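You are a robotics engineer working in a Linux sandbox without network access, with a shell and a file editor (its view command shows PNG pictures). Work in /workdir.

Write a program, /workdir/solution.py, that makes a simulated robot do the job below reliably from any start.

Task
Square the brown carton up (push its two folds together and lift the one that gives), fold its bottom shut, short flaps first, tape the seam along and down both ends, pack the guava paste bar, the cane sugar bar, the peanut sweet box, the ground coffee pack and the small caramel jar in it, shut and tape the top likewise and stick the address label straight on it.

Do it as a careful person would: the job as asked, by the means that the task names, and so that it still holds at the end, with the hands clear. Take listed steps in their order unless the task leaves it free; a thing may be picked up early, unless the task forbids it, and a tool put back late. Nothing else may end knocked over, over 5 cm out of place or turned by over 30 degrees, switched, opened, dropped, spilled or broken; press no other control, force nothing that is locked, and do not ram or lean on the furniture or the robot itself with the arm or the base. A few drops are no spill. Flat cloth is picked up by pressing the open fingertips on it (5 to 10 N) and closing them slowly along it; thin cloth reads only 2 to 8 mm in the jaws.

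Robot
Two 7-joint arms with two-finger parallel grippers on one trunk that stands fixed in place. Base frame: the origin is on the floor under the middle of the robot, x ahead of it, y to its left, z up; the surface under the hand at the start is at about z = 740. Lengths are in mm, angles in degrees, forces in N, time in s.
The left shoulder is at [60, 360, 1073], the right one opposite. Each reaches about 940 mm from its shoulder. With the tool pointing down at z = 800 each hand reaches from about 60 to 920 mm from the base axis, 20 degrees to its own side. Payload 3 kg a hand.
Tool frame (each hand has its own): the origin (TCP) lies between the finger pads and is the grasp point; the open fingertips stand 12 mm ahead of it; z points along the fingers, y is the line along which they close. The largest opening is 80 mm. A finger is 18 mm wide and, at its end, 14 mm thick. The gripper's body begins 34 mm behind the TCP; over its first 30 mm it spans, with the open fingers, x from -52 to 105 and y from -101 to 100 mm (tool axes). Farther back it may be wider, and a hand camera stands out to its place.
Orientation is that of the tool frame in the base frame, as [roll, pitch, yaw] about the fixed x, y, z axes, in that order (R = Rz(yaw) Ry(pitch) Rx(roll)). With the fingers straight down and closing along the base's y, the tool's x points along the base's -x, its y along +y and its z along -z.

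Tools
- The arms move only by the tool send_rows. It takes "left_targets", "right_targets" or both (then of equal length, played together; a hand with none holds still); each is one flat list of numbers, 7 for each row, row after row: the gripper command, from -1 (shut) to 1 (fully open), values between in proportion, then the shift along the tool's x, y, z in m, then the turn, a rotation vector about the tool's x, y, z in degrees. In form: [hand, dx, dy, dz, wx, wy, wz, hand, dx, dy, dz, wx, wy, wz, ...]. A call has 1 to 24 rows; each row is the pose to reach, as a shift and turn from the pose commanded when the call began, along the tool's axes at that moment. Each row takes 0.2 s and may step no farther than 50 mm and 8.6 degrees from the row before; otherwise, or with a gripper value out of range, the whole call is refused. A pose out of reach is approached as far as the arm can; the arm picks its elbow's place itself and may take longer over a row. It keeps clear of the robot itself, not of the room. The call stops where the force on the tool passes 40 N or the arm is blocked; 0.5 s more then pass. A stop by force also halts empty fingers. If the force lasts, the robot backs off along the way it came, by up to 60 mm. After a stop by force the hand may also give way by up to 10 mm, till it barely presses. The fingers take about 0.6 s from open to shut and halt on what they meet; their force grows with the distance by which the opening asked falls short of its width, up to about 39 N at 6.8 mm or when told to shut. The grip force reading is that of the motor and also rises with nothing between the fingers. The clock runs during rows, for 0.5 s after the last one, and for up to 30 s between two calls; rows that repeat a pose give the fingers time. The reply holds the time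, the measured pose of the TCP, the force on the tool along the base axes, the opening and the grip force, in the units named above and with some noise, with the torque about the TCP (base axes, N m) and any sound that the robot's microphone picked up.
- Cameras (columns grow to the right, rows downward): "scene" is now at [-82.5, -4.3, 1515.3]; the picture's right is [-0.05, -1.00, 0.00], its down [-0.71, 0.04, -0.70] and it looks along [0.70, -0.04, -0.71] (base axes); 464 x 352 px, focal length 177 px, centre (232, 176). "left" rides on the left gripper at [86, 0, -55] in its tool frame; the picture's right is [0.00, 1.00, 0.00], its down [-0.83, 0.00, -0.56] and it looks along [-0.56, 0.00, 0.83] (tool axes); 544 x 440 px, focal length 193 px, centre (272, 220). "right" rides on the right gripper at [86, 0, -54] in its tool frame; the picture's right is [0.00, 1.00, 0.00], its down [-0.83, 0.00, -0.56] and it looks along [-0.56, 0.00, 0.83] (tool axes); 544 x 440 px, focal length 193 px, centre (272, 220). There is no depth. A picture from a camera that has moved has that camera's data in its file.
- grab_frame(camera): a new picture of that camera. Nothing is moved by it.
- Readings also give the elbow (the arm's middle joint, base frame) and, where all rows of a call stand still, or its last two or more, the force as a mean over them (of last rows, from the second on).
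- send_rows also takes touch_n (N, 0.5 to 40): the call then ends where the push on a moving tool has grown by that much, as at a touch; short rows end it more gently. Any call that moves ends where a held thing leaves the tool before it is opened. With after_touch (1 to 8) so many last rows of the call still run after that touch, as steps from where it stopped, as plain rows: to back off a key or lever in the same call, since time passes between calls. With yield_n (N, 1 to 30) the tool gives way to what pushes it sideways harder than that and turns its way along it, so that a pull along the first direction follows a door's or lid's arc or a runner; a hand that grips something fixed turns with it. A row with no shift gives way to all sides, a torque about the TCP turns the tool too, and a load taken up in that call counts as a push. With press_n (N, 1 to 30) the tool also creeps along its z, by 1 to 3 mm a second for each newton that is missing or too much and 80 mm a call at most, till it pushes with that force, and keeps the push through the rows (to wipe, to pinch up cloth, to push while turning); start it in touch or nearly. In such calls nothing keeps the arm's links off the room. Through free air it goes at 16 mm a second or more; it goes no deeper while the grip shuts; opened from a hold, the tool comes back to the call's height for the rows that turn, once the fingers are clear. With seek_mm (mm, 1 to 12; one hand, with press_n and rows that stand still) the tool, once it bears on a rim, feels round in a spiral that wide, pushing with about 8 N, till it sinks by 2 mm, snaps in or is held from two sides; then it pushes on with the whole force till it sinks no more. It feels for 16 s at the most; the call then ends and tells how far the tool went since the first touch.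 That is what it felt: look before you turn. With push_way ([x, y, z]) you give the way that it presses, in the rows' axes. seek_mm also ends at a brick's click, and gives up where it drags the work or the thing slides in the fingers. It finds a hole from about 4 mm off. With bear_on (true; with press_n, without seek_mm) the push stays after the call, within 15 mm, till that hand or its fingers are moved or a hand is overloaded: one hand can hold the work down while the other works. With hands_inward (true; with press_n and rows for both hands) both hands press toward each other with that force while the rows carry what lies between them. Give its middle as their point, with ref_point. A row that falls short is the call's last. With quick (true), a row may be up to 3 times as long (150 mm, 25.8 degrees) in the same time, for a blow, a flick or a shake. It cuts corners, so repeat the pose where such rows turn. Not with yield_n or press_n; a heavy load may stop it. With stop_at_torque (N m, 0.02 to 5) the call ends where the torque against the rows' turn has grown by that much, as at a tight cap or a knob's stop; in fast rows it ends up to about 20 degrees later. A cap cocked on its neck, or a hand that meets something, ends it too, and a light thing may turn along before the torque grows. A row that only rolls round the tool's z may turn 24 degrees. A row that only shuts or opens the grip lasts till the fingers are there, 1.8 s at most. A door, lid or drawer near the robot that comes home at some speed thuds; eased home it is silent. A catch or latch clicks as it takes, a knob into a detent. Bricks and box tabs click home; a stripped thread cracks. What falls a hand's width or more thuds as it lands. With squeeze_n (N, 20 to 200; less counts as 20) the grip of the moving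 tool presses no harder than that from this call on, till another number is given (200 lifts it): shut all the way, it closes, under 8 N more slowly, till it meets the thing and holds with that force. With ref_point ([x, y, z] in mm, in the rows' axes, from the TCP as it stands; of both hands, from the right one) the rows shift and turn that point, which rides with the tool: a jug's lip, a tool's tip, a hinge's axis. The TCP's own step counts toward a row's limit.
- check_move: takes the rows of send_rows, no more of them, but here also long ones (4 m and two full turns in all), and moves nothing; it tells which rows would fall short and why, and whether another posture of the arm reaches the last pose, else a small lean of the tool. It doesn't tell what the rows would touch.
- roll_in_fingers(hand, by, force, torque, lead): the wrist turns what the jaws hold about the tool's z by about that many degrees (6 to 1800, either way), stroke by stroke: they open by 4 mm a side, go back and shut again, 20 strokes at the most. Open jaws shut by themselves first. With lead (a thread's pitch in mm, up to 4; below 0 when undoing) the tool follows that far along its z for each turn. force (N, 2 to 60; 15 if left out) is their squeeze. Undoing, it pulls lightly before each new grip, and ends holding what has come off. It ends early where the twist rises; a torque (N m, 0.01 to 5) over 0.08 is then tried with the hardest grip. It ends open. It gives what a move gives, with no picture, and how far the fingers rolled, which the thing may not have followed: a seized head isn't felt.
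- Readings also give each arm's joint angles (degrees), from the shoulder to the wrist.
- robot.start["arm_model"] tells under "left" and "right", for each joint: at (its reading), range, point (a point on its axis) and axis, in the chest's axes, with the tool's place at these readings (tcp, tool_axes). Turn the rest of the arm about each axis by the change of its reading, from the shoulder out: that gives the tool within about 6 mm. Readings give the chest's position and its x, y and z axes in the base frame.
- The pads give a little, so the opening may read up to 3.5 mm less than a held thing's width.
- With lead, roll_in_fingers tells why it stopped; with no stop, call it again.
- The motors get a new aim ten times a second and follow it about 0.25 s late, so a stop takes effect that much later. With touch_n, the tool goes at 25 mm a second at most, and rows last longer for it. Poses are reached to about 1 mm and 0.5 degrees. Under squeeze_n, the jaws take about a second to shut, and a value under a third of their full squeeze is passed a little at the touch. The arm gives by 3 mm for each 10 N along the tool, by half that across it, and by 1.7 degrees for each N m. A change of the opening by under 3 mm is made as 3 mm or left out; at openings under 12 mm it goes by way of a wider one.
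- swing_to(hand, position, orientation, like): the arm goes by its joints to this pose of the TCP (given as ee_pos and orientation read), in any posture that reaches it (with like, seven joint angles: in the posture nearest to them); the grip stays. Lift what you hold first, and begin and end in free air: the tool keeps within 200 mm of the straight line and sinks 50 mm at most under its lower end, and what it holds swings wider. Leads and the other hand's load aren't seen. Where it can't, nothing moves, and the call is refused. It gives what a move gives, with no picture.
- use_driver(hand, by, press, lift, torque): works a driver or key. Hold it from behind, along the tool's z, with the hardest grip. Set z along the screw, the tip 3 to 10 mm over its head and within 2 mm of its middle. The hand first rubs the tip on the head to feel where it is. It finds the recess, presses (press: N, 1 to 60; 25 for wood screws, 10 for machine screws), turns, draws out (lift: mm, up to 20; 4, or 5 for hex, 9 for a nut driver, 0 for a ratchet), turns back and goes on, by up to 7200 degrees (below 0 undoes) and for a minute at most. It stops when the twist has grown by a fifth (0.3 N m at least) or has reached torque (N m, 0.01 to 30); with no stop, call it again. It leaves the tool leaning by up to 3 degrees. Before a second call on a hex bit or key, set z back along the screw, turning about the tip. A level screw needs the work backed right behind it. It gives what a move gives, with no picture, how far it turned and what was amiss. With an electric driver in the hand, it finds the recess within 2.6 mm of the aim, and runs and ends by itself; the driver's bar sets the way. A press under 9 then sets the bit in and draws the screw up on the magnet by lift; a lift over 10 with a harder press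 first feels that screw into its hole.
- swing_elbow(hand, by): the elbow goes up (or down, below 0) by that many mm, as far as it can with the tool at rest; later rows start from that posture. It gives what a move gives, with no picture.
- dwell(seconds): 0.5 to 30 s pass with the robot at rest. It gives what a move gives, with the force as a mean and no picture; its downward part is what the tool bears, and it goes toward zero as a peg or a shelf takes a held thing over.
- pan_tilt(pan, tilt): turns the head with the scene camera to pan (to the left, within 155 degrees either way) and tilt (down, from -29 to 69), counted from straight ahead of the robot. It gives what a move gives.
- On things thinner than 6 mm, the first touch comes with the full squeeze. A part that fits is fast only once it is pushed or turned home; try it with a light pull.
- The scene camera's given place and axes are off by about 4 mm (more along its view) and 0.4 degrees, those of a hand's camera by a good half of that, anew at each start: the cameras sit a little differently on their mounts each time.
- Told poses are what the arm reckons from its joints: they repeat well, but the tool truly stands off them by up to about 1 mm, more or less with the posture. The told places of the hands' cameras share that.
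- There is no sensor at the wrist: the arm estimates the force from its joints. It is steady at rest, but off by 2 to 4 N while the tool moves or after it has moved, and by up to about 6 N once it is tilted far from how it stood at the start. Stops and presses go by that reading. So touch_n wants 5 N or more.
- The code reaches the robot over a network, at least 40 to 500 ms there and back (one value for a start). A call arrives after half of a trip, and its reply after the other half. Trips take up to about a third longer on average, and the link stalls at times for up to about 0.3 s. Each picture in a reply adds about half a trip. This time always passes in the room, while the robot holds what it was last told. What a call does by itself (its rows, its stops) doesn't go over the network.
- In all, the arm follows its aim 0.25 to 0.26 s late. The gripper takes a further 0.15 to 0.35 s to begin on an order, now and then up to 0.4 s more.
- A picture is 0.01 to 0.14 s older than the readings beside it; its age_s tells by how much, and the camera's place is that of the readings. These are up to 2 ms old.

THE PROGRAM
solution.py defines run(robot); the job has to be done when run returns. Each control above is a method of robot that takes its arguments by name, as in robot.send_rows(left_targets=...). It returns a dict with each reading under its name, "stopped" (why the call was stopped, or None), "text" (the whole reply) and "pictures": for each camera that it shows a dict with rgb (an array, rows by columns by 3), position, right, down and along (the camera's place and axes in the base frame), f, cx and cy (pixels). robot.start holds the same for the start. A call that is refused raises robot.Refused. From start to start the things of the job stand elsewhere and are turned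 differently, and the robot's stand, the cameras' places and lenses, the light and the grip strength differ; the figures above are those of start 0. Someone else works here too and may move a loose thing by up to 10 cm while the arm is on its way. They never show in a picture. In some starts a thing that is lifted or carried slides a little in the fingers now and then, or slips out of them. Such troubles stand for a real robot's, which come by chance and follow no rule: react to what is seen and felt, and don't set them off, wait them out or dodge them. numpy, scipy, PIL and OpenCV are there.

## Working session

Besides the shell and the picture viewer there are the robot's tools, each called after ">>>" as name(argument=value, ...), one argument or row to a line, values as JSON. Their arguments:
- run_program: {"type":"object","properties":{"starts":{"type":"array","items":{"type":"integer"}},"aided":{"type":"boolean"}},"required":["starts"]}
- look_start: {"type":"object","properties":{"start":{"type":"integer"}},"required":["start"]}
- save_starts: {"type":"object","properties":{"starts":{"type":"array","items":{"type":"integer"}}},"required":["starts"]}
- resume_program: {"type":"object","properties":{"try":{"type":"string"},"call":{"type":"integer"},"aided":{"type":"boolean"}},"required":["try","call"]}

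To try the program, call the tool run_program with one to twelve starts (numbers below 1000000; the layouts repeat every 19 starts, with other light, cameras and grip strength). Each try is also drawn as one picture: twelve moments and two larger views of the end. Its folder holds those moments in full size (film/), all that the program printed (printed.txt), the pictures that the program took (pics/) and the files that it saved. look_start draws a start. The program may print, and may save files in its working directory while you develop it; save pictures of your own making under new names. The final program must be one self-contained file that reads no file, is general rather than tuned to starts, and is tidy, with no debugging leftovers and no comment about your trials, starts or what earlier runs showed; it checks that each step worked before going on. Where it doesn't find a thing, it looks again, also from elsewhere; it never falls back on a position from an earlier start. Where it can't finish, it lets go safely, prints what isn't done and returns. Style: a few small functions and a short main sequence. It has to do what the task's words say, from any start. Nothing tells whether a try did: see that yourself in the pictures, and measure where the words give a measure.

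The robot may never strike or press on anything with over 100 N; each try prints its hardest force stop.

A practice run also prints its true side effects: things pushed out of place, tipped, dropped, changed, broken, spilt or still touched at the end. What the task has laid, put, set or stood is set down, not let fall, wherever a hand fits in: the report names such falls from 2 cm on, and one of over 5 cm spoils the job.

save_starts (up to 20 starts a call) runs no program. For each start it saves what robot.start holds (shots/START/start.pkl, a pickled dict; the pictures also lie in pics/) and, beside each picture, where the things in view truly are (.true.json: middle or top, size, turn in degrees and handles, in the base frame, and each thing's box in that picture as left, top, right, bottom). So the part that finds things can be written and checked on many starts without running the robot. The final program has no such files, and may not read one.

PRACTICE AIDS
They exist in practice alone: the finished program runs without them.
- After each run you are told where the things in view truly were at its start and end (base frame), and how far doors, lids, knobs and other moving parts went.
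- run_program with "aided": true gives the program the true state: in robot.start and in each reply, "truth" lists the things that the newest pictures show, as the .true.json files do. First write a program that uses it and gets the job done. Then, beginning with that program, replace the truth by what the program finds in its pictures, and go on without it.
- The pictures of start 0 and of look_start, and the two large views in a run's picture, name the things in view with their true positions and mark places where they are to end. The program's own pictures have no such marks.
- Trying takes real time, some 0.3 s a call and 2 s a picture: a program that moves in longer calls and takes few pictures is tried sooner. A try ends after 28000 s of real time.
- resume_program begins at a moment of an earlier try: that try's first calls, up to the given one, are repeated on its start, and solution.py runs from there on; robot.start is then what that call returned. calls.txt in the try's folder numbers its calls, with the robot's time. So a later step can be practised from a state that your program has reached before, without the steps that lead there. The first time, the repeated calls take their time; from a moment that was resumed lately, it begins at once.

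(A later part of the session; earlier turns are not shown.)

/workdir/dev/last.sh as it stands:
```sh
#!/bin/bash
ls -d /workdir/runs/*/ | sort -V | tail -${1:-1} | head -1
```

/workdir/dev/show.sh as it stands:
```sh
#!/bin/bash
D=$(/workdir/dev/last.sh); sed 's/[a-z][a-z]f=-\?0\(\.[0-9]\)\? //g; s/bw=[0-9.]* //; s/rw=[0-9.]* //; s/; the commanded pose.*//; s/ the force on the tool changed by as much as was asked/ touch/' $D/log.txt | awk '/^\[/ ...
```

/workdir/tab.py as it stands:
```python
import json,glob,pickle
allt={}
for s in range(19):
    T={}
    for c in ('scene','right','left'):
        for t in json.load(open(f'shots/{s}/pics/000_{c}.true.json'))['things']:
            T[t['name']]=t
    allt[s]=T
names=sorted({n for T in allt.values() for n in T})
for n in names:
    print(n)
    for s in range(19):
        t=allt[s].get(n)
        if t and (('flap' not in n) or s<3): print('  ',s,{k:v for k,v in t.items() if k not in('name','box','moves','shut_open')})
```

```bash
cd /workdir/dev; ./show.sh | grep -v "'size'"; tail -2 $(./last.sh)/calls.txt
```

```text
[squeeze] t=14.1 l:[587.9 167.1 754.1] F[-2.1 25.   3.6] w50.0 r:[ 586.8 -260.5  754. ] F[  0.3 -20.    0.1] w50.2 | lw=2 inside [543.0, 38.0, 828.0] yaw -90.0 tilt 
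[arc20] t=16.6 l:[587.  152.2 754. ] F[ 1.4 13.9  2.4] w50.0 r:[ 586.4 -267.   806. ] F[-0.9 -7.6  1.5] w50.0 | lw=20.4 inside [542.0, 22.0, 828.0] yaw -90.0 tilt 
[arc45] t=18.5 l:[587.1 134.6 753.6] F[ 1.3 19.9  2.9] w50.0 r:[ 587.2 -253.8  860.5] F[ -1.7 -11.    7.4] w50.0 | lw=41.8 inside [542.0, 4.0, 828.0] yaw -90.0 tilt 
[arc88] t=21.1 l:[591.1 139.7 761.8] F[-1.5 27.9 19.9] w50.0 r:[ 588.  -179.4  905.2] F[  3.1 -14.8  13.9] w50.2 | lw=80.3 inside [545.0, -18.0, 828.0] yaw -90.0 tilt 
[bear] t=24.9 l:[592.4 141.5 762.1] F[1.  7.1 3. ] w50.0 r:[ 590.1 -180.6  904.7] F[-2.5 -3.7 12.2] w50.2 stops so far: 1, the hardest at 45 N | lw=80 inside [546.0, -19.0, 828.0] yaw -90.0 tilt 
[ltop] t=28.2 l:[590.5  50.4 941.6] F[0.8 1.  1.6] w50.0 r:[ 590.3 -179.3  905. ] F[ 1.2 -1.1 11.2] w50.2 stops so far: 1, the hardest at 45 N | lw=80.3 inside [546.0, -19.0, 828.0] yaw -90.0 tilt 
[bear] t=30.6 l:[590.8  49.1 927.4] F[-0.7  0.7  9.6] w50.0 r:[ 590.4 -179.8  904.9] F[ 1.5 -2.1 11.2] w50.2 stops so far: 1, the hardest at 45 N | lw=80.1 inside [547.0, -18.0, 828.0] yaw -90.0 tilt 
[rtop] t=32.5 l:[590.9  48.1 927.3] F[ 0.  -1.4 11.3] w50.2 r:[ 585.5 -117.7  926.7] F[-2.8  0.   8.9] w50.2 stops so far: 1, the hardest at 45 N | lw=79.6 inside [547.0, -18.0, 828.0] yaw -90.0 tilt 
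[bear] t=34.9 l:[590.9  47.6 927.2] F[ 0.3 -1.6 11.3] w50.0 r:[ 585.5 -118.2  926.6] F[-2.1 -0.4 10.7] w50.2 stops so far: 1, the hardest at 45 N | lw=79.4 inside [547.0, -18.0, 828.0] yaw -90.0 tilt 
[120] t=40.6 r:[586.6 -25.9 898.6] F[2.5 2.5 1.9] w50.0 stops so far: 1, the hardest at 45 N | lw=125.2 inside [548.0, -55.0, 829.0] yaw -90.0 tilt 
[147] t=42.9 r:[591.2  16.5 879.7] F[0.4 4.1 4.1] w50.0 stops so far: 2, the hardest at 51 N stopped in row 8 (right hand): the force on the tool passed its limit at 51 N (the readings are from after the stop) | lw=135 inside [551
[back] t=44.1 r:[593.1  21.4 879.6] F[0.  1.1 3.4] w50.0 stops so far: 3, the hardest at 51 N stopped in row 3 (right hand): the force on the tool passed its limit at 45 N (the readings are from after the stop) | lw=135 inside [55
      {'name': 'brown carton back wall', 'centre': [595.0, -49.0, 915.0], 'axis': [-1.0, 0.0, 0.0], 'pivot': [595.0, -169.0, 913.0], 'now': 94.1}
      {'name': 'brown carton back bottom flap', 'centre': [502.0, -49.0, 915.0], 'handles': [[467.0, -87.0, 915.0]], 'axis': [0.0, -1.0, 0.0], 'pivot': [545.0, -49.0, 915.0], 'now': 0.0}
      {'name': 'brown carton back top flap', 'centre': [689.0, -49.0, 915.0], 'handles': [[724.0, -49.0, 915.0]], 'axis': [0.0, 1.0, 0.0], 'pivot': [646.0, -49.0, 915.0], 'now': 0.0}
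      {'name': 'brown carton left wall', 'centre': [596.0, 79.0, 829.0], 'axis': [-1.0, 0.0, 0.0], 'pivot': [596.0, 71.0, 913.0], 'now': 85.9}
      {'name': 'brown carton left bottom flap', 'centre': [506.0, 79.0, 829.0], 'handles': [[471.0, 77.0, 856.0]], 'axis': [0.0, -0.07, 1.0], 'pivot': [549.0, 79.0, 829.0], 'now': 0.0}
      {'name': 'brown carton left top flap', 'centre': [686.0, 79.0, 829.0], 'handles': [[720.0, 79.0, 829.0]], 'axis': [0.0, 0.07, -1.0], 'pivot': [642.0, 79.0, 829.0], 'now': 0.0}
      {'name': 'brown carton front bottom flap', 'centre': [502.0, -37.0, 742.0], 'handles': [[467.0, 2.0, 742.0]], 'axis': [0.0, 1.0, 0.0], 'pivot': [545.0, -37.0, 742.0], 'now': 0.4}
      {'name': 'brown carton front top flap', 'centre': [689.0, -37.0, 742.0], 'handles': [[724.0, -37.0, 742.0]], 'axis': [0.0, -1.0, 0.0], 'pivot': [646.0, -37.0, 742.0], 'now': 0.2}
20 45.3 s send_rows
21 45.5 s grab_frame
```

```bash
cd /workdir; ls; ls dev; cat dev/lib0.py; cat dev/sq.py; cat dev/e6.py
```

```text
__pycache__
dev
pics
runs
shots
solution.py
start0
tab.py
e1.py
e2.py
e3.py
e4.py
e5.py
e6.py
geo.py
kin.py
last.sh
lib0.py
log.txt
mk.sh
mont.py
show.sh
sq.py
import numpy as np, cv2
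from scipy.spatial.transform import Rotation as Rot
_log=open('log.txt','w')
def log(*a):
    print(*a,file=_log,flush=True)
np.set_printoptions(precision=1,suppress=True,linewidth=200)
DOWN = np.diag([-1.0, 1.0, -1.0])
def rot(axis, deg):
    a = {'x': (1,0,0), 'y': (0,1,0), 'z': (0,0,1)}.get(axis, axis) if isinstance(axis, str) else axis
    a = np.array(a, float)
    return Rot.from_rotvec(a/np.linalg.norm(a)*np.radians(deg)).as_matrix()
def unit(v):
    v = np.array(v, float); return v/np.linalg.norm(v)
def frame(z, x):
    z = unit(z); x = np.array(x, float); x = unit(x - z*(x@z))
    return np.column_stack([x, np.cross(z, x), z])
class Bot:
    def __init__(s, robot):
        s.r = robot; s.last = robot.start; s.cmd = {}; s.grip = {}
        for h in ('left','right'):
            s.sync(h); s.grip[h] = s.last[h+'_width']/40-1 if s.last[h+'_finger_force']<8 else -1.0
            s.grip[h] = float(np.clip(s.grip[h],-1,1))
    def pose(s, h):
        return np.array(s.last[h+'_ee_pos'], float), Rot.from_euler('xyz', s.last[h+'_orientation'], degrees=True).as_matrix()
    def force(s,h): return np.array(s.last[h+'_force'],float)
    def sync(s, h): s.cmd[h] = s.pose(h)
    def play(s, paths, **kw):
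        """paths: {hand: [(p, R, grip)...]}"""
        n = len(next(iter(paths.values())))
        for i in range(0, n, 24):
            args = {}
            for h, path in paths.items():
                p0, R0 = s.cmd[h]; rows = []
                for p, R, g in path[i:i+24]:
                    rows += [float(g), *(R0.T@(p-p0)/1000), *Rot.from_matrix(R0.T@R).as_rotvec(degrees=True)]
                args[h+'_targets'] = [round(float(v),6) for v in rows]
            s.last = s.r.send_rows(**args, **kw)
            for h, path in paths.items():
                p, R, g = path[i:i+24][-1]; s.cmd[h] = (p, R); s.grip[h] = g
                if s.last['stopped'] or 'press_n' in kw or 'yield_n' in kw or np.linalg.norm(s.pose(h)[0]-p)>15: s.sync(h)
            if s.last['stopped']: break
        return s.last
    def line(s, a, b, n):
        w = Rot.from_matrix(a[1].T@b[1]).as_rotvec()
        return [(a[0]+(b[0]-a[0])*k/n, a[1]@Rot.from_rotvec(w*k/n).as_matrix(), b[2]) for k in range(1, n+1)]
    def go(s, step=35, turn=7.5, **goals):
        """left=[(p,R,g),...] way points; None keeps"""
        kw = {k: goals.pop(k) for k in list(goals) if k not in ('left','right')}
        goals = {h: (g if isinstance(g, list) else [g]) for h, g in goals.items()}
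        cur = {h: (*s.cmd[h], s.grip[h]) for h in goals}
        paths = {h: [] for h in goals}
        for i in range(max(map(len, goals.values()))):
            nxt = {}; n = 1
            for h in goals:
                w = goals[h][min(i, len(goals[h])-1)]; w = tuple(w)+(None,)*(3-len(w))
                nxt[h] = (cur[h][0] if w[0] is None else np.array(w[0], float), cur[h][1] if w[1] is None else w[1], cur[h][2] if w[2] is None else w[2])
                n = max(n, np.linalg.norm(nxt[h][0]-cur[h][0])/step, np.degrees(Rot.from_matrix(cur[h][1].T@nxt[h][1]).magnitude())/turn)
            for h in goals: paths[h] += s.line(cur[h], nxt[h], int(np.ceil(n-1e-6)))
            cur = nxt
        return s.play(paths, **kw)
    def say(s, tag=''):
        l = s.last
        log(f"[{tag}] t={l['t']} stop={l['stopped']}")
        for h in ('left','right'):
            log('   ', h[0], l[h+'_ee_pos'], l[h+'_orientation'], 'F', l[h+'_force'], 'T', l[h+'_wrist_torque'], 'w', l[h+'_width'], l[h+'_finger_force'], 'q', [round(v) for v in l[h+'_joint angles']], 'err', np.round(s.pose(h)[0]-s.cmd[h][0],1))
        extra = [x for x in l['text'].split('\n') if not x.startswith(('t:','left_','right_','chest','head','left joints','right joints'))]
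        if extra: log('    ', extra)
    def truth(s, full=False):
        for t in s.last.get('truth', []):
            if full: log('     ', {k:v for k,v in t.items() if k not in ('box','moves','shut_open')})
            elif 'carton' in t['name'] : log('     ', t['name'], t.get('centre',t.get('top')), t.get('now',''), t.get('yaw',''), t.get('tilt',''))
    def snap(s, cam):
        r = s.r.grab_frame(camera=cam)
        if 'truth' in r: s.last['truth'] = r['truth']
        return r['pictures'][cam]
    def cam_pose(s, eye, at, up=(0,0,1)):
        """tool pose so that hand camera is at eye looking at `at`; picture down ~ toward -up or so"""
        al = unit(np.array(at,float)-eye); dn = np.array(up,float); dn = unit(dn-al*(dn@al)); rt = np.cross(dn, al)
        C = np.column_stack([rt, dn, al]); Ct = np.column_stack([[0,1,0],[-0.8272,0,-0.562],[-0.562,0,0.8272]])
        R = C@Ct.T
        return np.array(eye,float)-R@np.array([86,0,-55.]), R
def ang(b):
    T={t['name'].replace('brown carton','').strip():t for t in b.last.get('truth',[]) if 'carton' in t['name']}
    o=[]
    for n,t in sorted(T.items()):
        if 'now' in t: o.append(''.join(w[0] for w in n.split())+'=%g'%t['now'])
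    for n in ('','inside'):
        if n in T: t=T[n]; o.append(f"{n or 'body'} {t.get('centre',t.get('top'))} yaw {t['yaw']} tilt {t.get('tilt','')}")
    log('      ',' '.join(o)); return T
def brief(b,tag='',hs='lr'):
    l=b.last; s=f"[{tag}] t={l['t']}"
    for h in ('left','right'):
        if h[0] in hs: s+=f" {h[0]}:{np.array(l[h+'_ee_pos'])} F{np.array(l[h+'_force'])} w{l[h+'_width']}"
    extra = [x for x in l['text'].split('\n') if not x.startswith(('t:','left_','right_','chest','head','left joints','right joints'))]
    log(s,*extra)
RL=rot('z',-90)@DOWN; RR=rot('z',90)@DOWN
def V(*a): return np.array(a,float)
def cs(d): return np.cos(np.radians(d)),np.sin(np.radians(d))
def hold(b,h,n,rows=4,**kw):
    return b.play({h:[(*b.cmd[h],b.grip[h])]*rows},press_n=n,**kw)
def square(b,x,y):
    "x,y: middle of the flat carton"
    b.go(left=[((x,y+220,860),RL,.25),((x,y+220,753.5),)],right=[((x,y-220,860),RR,.25),((x,y-220,753.5),)])
    def tips(th):
        c,s=cs(th); fold=y+205-80*min(th,90)/90
        push=np.interp(th,[2,8,20,45,90],[10,10,4,2,2])
        l=V(x,fold+max(9,52-52*c/s)-push,753.5)
        r=V(x,fold-240-170*c-9-2*s+push,747.5+170*s-np.interp(th,[20,60],[0,18]))
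        return (l,RL,.25),(r,RR,.25)
    l,r=tips(2); b.go(left=l,right=r,step=4); brief(b,'squeeze'); ang(b)
    for ths in ((3,4,5,6,8,10,13,16,20),(25,30,35,40,45),(50,55,60,65,70,75,80,84,88)):
        w=[tips(t) for t in ths]; b.play({'left':[k[0] for k in w],'right':[k[1] for k in w]}); brief(b,'arc%d'%ths[-1]); ang(b)
    mid=y+125-120
    b.go(right=(b.cmd['right'][0]*(1,1,0)+(0,0,882),))
    hold(b,'right',12,10,bear_on=True); brief(b,'bear'); ang(b)
    p=b.cmd['left'][0]
    b.go(left=[(p+(0,20,20),),((x,p[1]+20,960),),((x,mid+70,960),),((x,mid+70,928),)]); brief(b,'ltop'); ang(b)
    hold(b,'left',12,8,bear_on=True); brief(b,'bear'); ang(b)
    p=b.cmd['right'][0]
    b.go(right=[(p+(0,-15,15),),((x,p[1]-15,950),),((x,mid-80,950),),((x,mid-80,928),)]); brief(b,'rtop'); ang(b)
    hold(b,'right',12,8); brief(b,'bear'); ang(b)
    p=b.cmd['right'][0]; top=b.pose('right')[0][2]
    b.cmd['right']=(p,RR)
    b.go(left=[(b.cmd['left'][0]+(0,0,40),),((x-30,mid+330,1020),)])
    def arc(th,dz): 
        c,s=cs(th); return (V(x,p[1]-170*(c-cs(88)[0]),top-170+170*s+dz),RR,.25)
    b.play({'right':[arc(t,-4) for t in range(90,121,3)]}); brief(b,'120','r'); ang(b)
    b.play({'right':[arc(t,-3) for t in range(123,148,3)]}); brief(b,'147','r'); ang(b)
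    b.play({'right':[arc(t,np.interp(t,[90,120],[4,-1])) for t in range(144,89,-3)]}); brief(b,'back','r'); ang(b)
    b.go(right=(b.cmd['right'][0]+(0,0,60),)); ang(b)
def drag17(b):
    b.go(left=[((680,110,900),DOWN,.5),((680,110,775),)], right=[((680,-130,900),DOWN,.5),((680,-130,775),)])
    b.go(left=((680,110,762.5),),right=((680,-130,764),))
    pl,pr=b.cmd['left'][0],b.cmd['right'][0]
    b.go(left=(pl+(-125,-35,0),),right=(pr+(-125,-35,0),),step=15)
    b.go(left=((555,75,860),),right=((555,-165,860),))
def run(robot):
    b = Bot(robot)
    drag17(b)
    square(b,586,-45)
    b.snap('scene'); b.truth(True)
```

```bash
cd /workdir; cat dev/geo.py dev/kin.py dev/mont.py dev/show.sh dev/mk.sh; python tab.py | head -80; ls runs/011_start17 runs/011_start17/film
```

```text
import numpy as np,json,cv2
def load(f):
    c=json.load(open(f[:-4]+'.json')); c={k:np.array(v) for k,v in c.items()}; c['rgb']=cv2.imread(f)[...,::-1]; return c
def ray(c,u,v): return c['along']+c['right']*(u-c['cx'])/c['f']+c['down']*(v-c['cy'])/c['f']
def onz(c,u,v,z): d=ray(c,u,v); return c['position']+d*(z-c['position'][2])/d[2]
def proj(c,P):
    d=np.asarray(P,float)-c['position']; z=d@c['along']; return np.stack([c['cx']+c['f']*(d@c['right'])/z,c['cy']+c['f']*(d@c['down'])/z],-1)
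def ortho(c,z,x0,x1,y0,y1,s=2,grid=50):
    xs=np.arange(x1,x0,-1/s);ys=np.arange(y1,y0,-1/s)
    X,Y=np.meshgrid(xs,ys,indexing='ij');P=np.stack([X,Y,X*0+z],-1);uv=proj(c,P).astype(np.float32)-.5
    im=cv2.remap(np.ascontiguousarray(c['rgb'][...,::-1]),uv[...,0],uv[...,1],cv2.INTER_CUBIC)
    if grid:
        for x in range(int(np.ceil(x0/grid)*grid),int(x1),grid):
            r=min(int((x1-x)*s),im.shape[0]-1);im[r,::4]=(0,255,0);cv2.putText(im,str(x),(0,r),0,.4,(0,255,255))
        for y in range(int(np.ceil(y0/grid)*grid),int(y1),grid):
            r=min(int((y1-y)*s),im.shape[1]-1);im[::4,r]=(0,255,0);cv2.putText(im,str(y),(r,10),0,.4,(0,255,255))
    return im
def plane(c,o,ax,ay,x0,x1,y0,y1,s=2,grid=20):
    xs=np.arange(x0,x1,1/s);ys=np.arange(y0,y1,1/s)
    X,Y=np.meshgrid(xs,ys);P=np.array(o)+X[...,None]*np.array(ax)+Y[...,None]*np.array(ay);uv=proj(c,P).astype(np.float32)-.5
    im=cv2.remap(np.ascontiguousarray(c['rgb'][...,::-1]),uv[...,0],uv[...,1],cv2.INTER_CUBIC)
    if grid:
        for y in range(int(np.ceil(y0/grid)*grid),int(y1),grid):
            r=int((y-y0)*s);im[r,::4]=(0,255,0);cv2.putText(im,str(y),(0,r),0,.35,(0,0,255))
        for x in range(int(np.ceil(x0/grid)*grid),int(x1),grid):
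            r=int((x-x0)*s);im[::4,r]=(0,255,0);cv2.putText(im,str(x),(r,10),0,.35,(0,0,255))
    return im
import numpy as np, pickle
from scipy.spatial.transform import Rotation as Rot
from lib0 import *
S=pickle.load(open('/workdir/shots/0/start.pkl','rb'))
def rv(a,t):
    K=np.array([[0,-a[2],a[1]],[a[2],0,-a[0]],[-a[1],a[0],0]]); return np.eye(3)+np.sin(t)*K+(1-np.cos(t))*K@K
class Arm:
    def __init__(s,h):
        m=S['arm_model'][h]; c=np.array(S['chest position'])
        s.q0=np.radians(m['at']); s.P=np.array(m['point'])+c; s.A=np.array([unit(a) for a in m['axis']])
        s.tcp=np.array(m['tcp'])+c; s.R0=np.array(m['tool_axes']).T; s.rng=np.radians(m['range'])
        s.home=np.radians([0,10,0,110,0,60,0])
    def fk(s,q):
        R=np.eye(3);t=np.zeros(3);P=[];A=[]
        for i in range(7):
            p=R@s.P[i]+t;a=R@s.A[i];P.append(p);A.append(a)
            Q=rv(a,q[i]-s.q0[i]);R=Q@R;t=Q@(t-p)+p
        return R@s.tcp+t,R@s.R0,np.array(P),np.array(A)
    def ik(s,p,R,q=None,it=150):
        q=(s.home if q is None else np.radians(q)).copy()
        for k in range(it):
            x,Q,P,A=s.fk(q)
            e=np.r_[(p-x)/300,Rot.from_matrix(R@Q.T).as_rotvec()]
            if np.linalg.norm(e)<1e-3:break
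            J=np.vstack([np.cross(A,x-P).T/300,A.T])
            n=np.linalg.norm(e)
            if n>.3:e=e*.3/n
            free=np.ones(7)
            for _ in range(3):
                Jf=J*free
                d=Jf.T@np.linalg.solve(Jf@Jf.T+1e-3*np.eye(6),e)
                bad=((q+d<s.rng[:,0])|(q+d>s.rng[:,1]))&(free>0)
                if not bad.any():break
                free[bad]=0
            q=np.clip(q+d,s.rng[:,0],s.rng[:,1])
        x,Q,P,A=s.fk(q)
        return np.degrees(q),np.linalg.norm(p-x),np.degrees(Rot.from_matrix(R@Q.T).magnitude()),P
ARM={h:Arm(h) for h in('left','right')}
def chk(h,p,R,q=None,tag=''):
    q,e,a,P=ARM[h].ik(np.array(p,float),R,q)
    print(tag,h,np.round(p),'q',np.round(q).astype(int),'err %.0f %.0f'%(e,a),'elbow',np.round(P[3]),'wrist',np.round(P[4]));return q
if __name__=='__main__':
    print(ARM['right'].fk(np.radians([32, 43, -26, 92, 4, 52, 99]))[0])
    for y in(200,100,0,-100,-200):
        for x in (550,650,750):
            chk('right',(x,y,800),DOWN)
    for y in(150,0,-150):
        chk('right',(600,y,1000),rot('y',-90)@DOWN)
import sys,cv2,numpy as np
# mont.py out scale cols [r] files...
out,scale,cols=sys.argv[1],float(sys.argv[2]),int(sys.argv[3]); fs=sys.argv[4:]
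flip=fs[0]=='r'
if flip: fs=fs[1:]
ims=[cv2.imread(f) for f in fs]
H=max(i.shape[0] for i in ims);W=max(i.shape[1] for i in ims)
o=[]
for f,i in zip(fs,ims):
    if flip and 'scene' not in f: i=i[::-1,::-1]
    c=np.zeros((H,W,3),np.uint8);c[:i.shape[0],:i.shape[1]]=i
    c=cv2.resize(c,None,fx=scale,fy=scale,interpolation=cv2.INTER_CUBIC if scale>1 else cv2.INTER_AREA)
    cv2.putText(c,f.split('/')[-1][:-4],(3,14),0,0.5,(0,255,0),1)
    o.append(c)
while len(o)%cols:o.append(o[0]*0)
cv2.imwrite(out,np.vstack([np.hstack(o[i:i+cols]) for i in range(0,len(o),cols)]))
#!/bin/bash
D=$(/workdir/dev/last.sh); sed 's/[a-z][a-z]f=-\?0\(\.[0-9]\)\? //g; s/bw=[0-9.]* //; s/rw=[0-9.]* //; s/; the commanded pose.*//; s/ the force on the tool changed by as much as was asked/ touch/' $D/log.txt | awk '/^\[/{if(l)print l; l=$0; next} /^       [a-z]/{sub(/^ +/," | "); l=l $0; next} {if(l)print l; l=$0} END{print l}' | cut -c1-${1:-230}
#!/bin/bash
cd /workdir/dev; cat "$@" > ../solution.py; python3 -m py_compile ../solution.py && echo built
address label
   0 {'centre': [695.0, -485.0, 815.0], 'size': [76.0, 114.0, 0.0], 'yaw': -90.0, 'tilt': 0, 'foot_top_z': [814.0, 816.0]}
   1 {'centre': [728.0, -510.0, 815.0], 'size': [76.0, 114.0, 0.0], 'yaw': -105.0, 'tilt': 0, 'foot_top_z': [814.0, 816.0]}
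   2 {'centre': [695.0, -585.0, 815.0], 'size': [76.0, 114.0, 0.0], 'yaw': -90.0, 'tilt': 0, 'foot_top_z': [814.0, 816.0]}
   3 {'centre': [695.0, -535.0, 815.0], 'size': [76.0, 114.0, 0.0], 'yaw': -90.0, 'tilt': 0, 'foot_top_z': [814.0, 816.0]}
   4 {'centre': [695.0, -385.0, 815.0], 'size': [76.0, 114.0, 0.0], 'yaw': -90.0, 'tilt': 0, 'foot_top_z': [814.0, 816.0]}
   5 {'centre': [665.0, -553.0, 815.0], 'size': [76.0, 114.0, 0.0], 'yaw': -117.0, 'tilt': 0, 'foot_top_z': [814.0, 816.0]}
   6 {'centre': [674.0, -577.0, 815.0], 'size': [76.0, 114.0, 0.0], 'yaw': -70.0, 'tilt': 0, 'foot_top_z': [814.0, 816.0]}
   7 {'centre': [705.0, -370.0, 815.0], 'size': [76.0, 114.0, 0.0], 'yaw': -115.0, 'tilt': 0, 'foot_top_z': [814.0, 816.0]}
   8 {'centre': [880.0, -528.0, 815.0], 'size': [76.0, 114.0, 0.0], 'yaw': -54.0, 'tilt': 0, 'foot_top_z': [814.0, 816.0]}
   9 {'centre': [695.0, -435.0, 815.0], 'size': [76.0, 114.0, 0.0], 'yaw': -90.0, 'tilt': 0, 'foot_top_z': [814.0, 816.0]}
   10 {'centre': [695.0, -535.0, 815.0], 'size': [76.0, 114.0, 0.0], 'yaw': -90.0, 'tilt': 0, 'foot_top_z': [814.0, 816.0]}
   11 {'centre': [737.0, -493.0, 815.0], 'size': [76.0, 114.0, 0.0], 'yaw': -110.0, 'tilt': 0, 'foot_top_z': [814.0, 816.0]}
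   12 {'centre': [737.0, -512.0, 815.0], 'size': [76.0, 114.0, 0.0], 'yaw': -61.0, 'tilt': 0, 'foot_top_z': [814.0, 816.0]}
   13 {'centre': [695.0, -435.0, 815.0], 'size': [76.0, 114.0, 0.0], 'yaw': -90.0, 'tilt': 0, 'foot_top_z': [814.0, 816.0]}
   14 {'centre': [660.0, -624.0, 815.0], 'size': [76.0, 114.0, 0.0], 'yaw': -85.0, 'tilt': 0, 'foot_top_z': [814.0, 816.0]}
   15 {'centre': [765.0, -436.0, 815.0], 'size': [76.0, 114.0, 0.0], 'yaw': -51.0, 'tilt': 0, 'foot_top_z': [814.0, 816.0]}
   16 {'centre': [715.0, -531.0, 815.0], 'size': [76.0, 114.0, 0.0], 'yaw': -100.0, 'tilt': 0, 'foot_top_z': [814.0, 816.0]}
   17 {'centre': [695.0, -485.0, 815.0], 'size': [76.0, 114.0, 0.0], 'yaw': -90.0, 'tilt': 0, 'foot_top_z': [814.0, 816.0]}
   18 {'centre': [695.0, -485.0, 815.0], 'size': [76.0, 114.0, 0.0], 'yaw': -90.0, 'tilt': 0, 'foot_top_z': [814.0, 816.0]}
brown carton
   1 {'centre': [677.0, 43.0, 742.0], 'size': [240.0, 101.0, 4.0], 'yaw': -84.0, 'tilt': 0, 'foot_top_z': [740.0, 743.0]}
   2 {'centre': [710.0, -25.0, 742.0], 'size': [240.0, 101.0, 4.0], 'yaw': -90.0, 'tilt': 0, 'foot_top_z': [740.0, 743.0]}
   3 {'centre': [710.0, 25.0, 742.0], 'size': [240.0, 101.0, 4.0], 'yaw': -90.0, 'tilt': 0, 'foot_top_z': [740.0, 743.0]}
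   5 {'centre': [708.0, 8.0, 742.0], 'size': [240.0, 101.0, 4.0], 'yaw': -80.0, 'tilt': 0, 'foot_top_z': [740.0, 743.0]}
   6 {'centre': [676.0, 15.0, 742.0], 'size': [240.0, 101.0, 4.0], 'yaw': -80.0, 'tilt': 0, 'foot_top_z': [740.0, 743.0]}
   8 {'centre': [682.0, 75.0, 742.0], 'size': [240.0, 101.0, 4.0], 'yaw': -75.0, 'tilt': 0, 'foot_top_z': [740.0, 743.0]}
   10 {'centre': [710.0, 25.0, 742.0], 'size': [240.0, 101.0, 4.0], 'yaw': -90.0, 'tilt': 0, 'foot_top_z': [740.0, 743.0]}
   12 {'centre': [664.0, 110.0, 742.0], 'size': [240.0, 101.0, 4.0], 'yaw': -76.0, 'tilt': 0, 'foot_top_z': [740.0, 743.0]}
   13 {'centre': [710.0, 125.0, 742.0], 'size': [240.0, 101.0, 4.0], 'yaw': -90.0, 'tilt': 0, 'foot_top_z': [740.0, 743.0]}
   15 {'centre': [652.0, 232.0, 742.0], 'size': [240.0, 101.0, 4.0], 'yaw': -78.0, 'tilt': 0, 'foot_top_z': [740.0, 743.0]}
   16 {'centre': [683.0, 55.0, 742.0], 'size': [240.0, 101.0, 4.0], 'yaw': -86.0, 'tilt': 0, 'foot_top_z': [740.0, 743.0]}
   18 {'centre': [663.0, 72.0, 742.0], 'size': [240.0, 101.0, 4.0], 'yaw': -87.0, 'tilt': 0, 'foot_top_z': [740.0, 743.0]}
brown carton back bottom flap
   0 {'centre': [616.0, -95.0, 752.0], 'handles': [[581.0, -134.0, 752.0]], 'axis': [0.0, -1.0, 0.0], 'pivot': [659.0, -95.0, 752.0], 'now': 0.0}
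   1 {'centre': [600.0, -136.0, 752.0], 'handles': [[570.0, -178.0, 752.0]], 'axis': [0.1, -1.0, 0.0], 'pivot': [643.0, -132.0, 752.0], 'now': 0.0}
   2 {'centre': [616.0, -195.0, 752.0], 'handles': [[581.0, -234.0, 752.0]], 'axis': [0.0, -1.0, 0.0], 'pivot': [659.0, -195.0, 752.0], 'now': 0.0}
brown carton back top flap
   0 {'centre': [804.0, -95.0, 752.0], 'handles': [[839.0, -95.0, 752.0]], 'axis': [0.0, 1.0, 0.0], 'pivot': [761.0, -95.0, 752.0], 'now': 0.0}
   1 {'centre': [787.0, -117.0, 752.0], 'handles': [[822.0, -114.0, 752.0]], 'axis': [-0.1, 1.0, 0.0], 'pivot': [744.0, -122.0, 752.0], 'now': 0.0}
brown carton back wall
   0 {'centre': [710.0, -95.0, 752.0], 'axis': [-1.0, 0.0, 0.0], 'pivot': [710.0, -215.0, 750.0], 'now': 178.0}
   1 {'centre': [694.0, -127.0, 752.0], 'axis': [-1.0, -0.1, 0.0], 'pivot': [706.0, -246.0, 750.0], 'now': 178.0}
   2 {'centre': [710.0, -195.0, 752.0], 'axis': [-1.0, 0.0, 0.0], 'pivot': [710.0, -315.0, 750.0], 'now': 178.0}
   3 {'centre': [710.0, -145.0, 752.0], 'axis': [-1.0, 0.0, 0.0], 'pivot': [710.0, -265.0, 750.0], 'now': 178.0}
   4 {'centre': [710.0, 5.0, 752.0], 'axis': [-1.0, 0.0, 0.0], 'pivot': [710.0, -115.0, 750.0], 'now': 178.0}
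   5 {'centre': [737.0, -159.0, 752.0], 'axis': [-0.98, -0.18, 0.0], 'pivot': [758.0, -277.0, 750.0], 'now': 178.0}
   6 {'centre': [707.0, -152.0, 752.0], 'axis': [-0.98, -0.18, 0.0], 'pivot': [728.0, -270.0, 750.0], 'now': 178.0}
   7 {'centre': [698.0, -9.0, 752.0], 'axis': [-0.99, 0.15, 0.0], 'pivot': [679.0, -128.0, 750.0], 'now': 178.0}
   8 {'centre': [727.0, -89.0, 752.0], 'axis': [-0.97, -0.26, 0.0], 'pivot': [758.0, -205.0, 750.0], 'now': 178.0}
   9 {'centre': [710.0, -45.0, 752.0], 'axis': [-1.0, 0.0, 0.0], 'pivot': [710.0, -165.0, 750.0], 'now': 178.0}
   10 {'centre': [710.0, -145.0, 752.0], 'axis': [-1.0, 0.0, 0.0], 'pivot': [710.0, -265.0, 750.0], 'now': 178.0}
   11 {'centre': [734.0, -117.0, 752.0], 'axis': [-1.0, 0.06, 0.0], 'pivot': [727.0, -236.0, 750.0], 'now': 178.0}
   13 {'centre': [710.0, -45.0, 752.0], 'axis': [-1.0, 0.0, 0.0], 'pivot': [710.0, -165.0, 750.0], 'now': 178.0}
   14 {'centre': [716.0, -172.0, 752.0], 'axis': [-1.0, 0.06, 0.0], 'pivot': [709.0, -292.0, 750.0], 'now': 178.0}
   15 {'centre': [687.0, 66.0, 752.0], 'axis': [-0.98, -0.21, 0.0], 'pivot': [712.0, -51.0, 750.0], 'now': 178.0}
   16 {'centre': [695.0, -115.0, 752.0], 'axis': [-1.0, -0.07, 0.0], 'pivot': [704.0, -234.0, 750.0], 'now': 178.0}
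   17 {'centre': [710.0, -95.0, 752.0], 'axis': [-1.0, 0.0, 0.0], 'pivot': [710.0, -215.0, 750.0], 'now': 178.0}
   18 {'centre': [671.0, -98.0, 752.0], 'axis': [-1.0, -0.05, 0.0], 'pivot': [677.0, -217.0, 750.0], 'now': 178.0}
brown carton front bottom flap
   0 {'centre': [616.0, 75.0, 742.0], 'handles': [[581.0, 114.0, 742.0]], 'axis': [0.0, 1.0, 0.0], 'pivot': [659.0, 75.0, 742.0], 'now': 0.0}
   1 {'centre': [583.0, 33.0, 742.0], 'handles': [[545.0, 69.0, 742.0]], 'axis': [-0.1, 1.0, 0.0], 'pivot': [626.0, 37.0, 742.0], 'now': 0.0}
   2 {'centre': [616.0, -25.0, 742.0], 'handles': [[581.0, 14.0, 742.0]], 'axis': [0.0, 1.0, 0.0], 'pivot': [659.0, -25.0, 742.0], 'now': 0.0}
brown carton front top flap
   0 {'centre': [804.0, 75.0, 742.0], 'handles': [[839.0, 75.0, 742.0]], 'axis': [0.0, -1.0, 0.0], 'pivot': [761.0, 75.0, 742.0], 'now': 0.0}
   1 {'centre': [770.0, 52.0, 742.0], 'handles': [[805.0, 55.0, 742.0]], 'axis': [0.1, -1.0, 0.0], 'pivot': [727.0, 48.0, 742.0], 'now': 0.0}
   2 {'centre': [804.0, -25.0, 742.0], 'handles': [[839.0, -25.0, 742.0]], 'axis': [0.0, -1.0, 0.0], 'pivot': [761.0, -25.0, 742.0], 'now': 0.0}
brown carton inside
   0 {'top': [665.0, 75.0, 828.0], 'size': [228.0, 158.0], 'yaw': -90.0}
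   1 {'top': [632.0, 38.0, 828.0], 'size': [228.0, 158.0], 'yaw': -84.0}
   2 {'top': [665.0, -25.0, 828.0], 'size': [228.0, 158.0], 'yaw': -90.0}
   3 {'top': [665.0, 25.0, 828.0], 'size': [228.0, 158.0], 'yaw': -90.0}
   4 {'top': [665.0, 175.0, 828.0], 'size': [228.0, 158.0], 'yaw': -90.0}
   5 {'top': [664.0, 0.0, 828.0], 'size': [228.0, 158.0], 'yaw': -80.0}
   6 {'top': [632.0, 7.0, 828.0], 'size': [228.0, 158.0], 'yaw': -80.0}
   7 {'top': [680.0, 166.0, 828.0], 'size': [228.0, 158.0], 'yaw': -99.0}
   8 {'top': [639.0, 63.0, 828.0], 'size': [228.0, 158.0], 'yaw': -75.0}
   9 {'top': [665.0, 125.0, 828.0], 'size': [228.0, 158.0], 'yaw': -90.0}
   10 {'top': [665.0, 25.0, 828.0], 'size': [228.0, 158.0], 'yaw': -90.0}
   11 {'top': [699.0, 56.0, 828.0], 'size': [228.0, 158.0], 'yaw': -93.0}
runs/011_start17:
calls.txt
film
film.png
log.txt
pics
printed.txt
solution.py

runs/011_start17/film:
00_0s.png
01_7s.png
02_12s.png
03_12s.png
04_19s.png
05_25s.png
06_31s.png
07_38s.png
08_43s.png
09_43s.png
10_46s.png
11_46s.pngTraceback (most recent call last):
  File "/workdir/tab.py", line 14, in <module>
    if t and (('flap' not in n) or s<3): print('  ',s,{k:v for k,v in t.items() if k not in('name','box','moves','shut_open')})
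                                         ~~~~~^^^^^^^^^^^^^^^^^^^^^^^^^^^^^^^^^^^^^^^^^^^^^^^^^^^^^^^^^^^^^^^^^^^^^^^^^^^^^^^^^
BrokenPipeError: [Errno 32] Broken pipe
```

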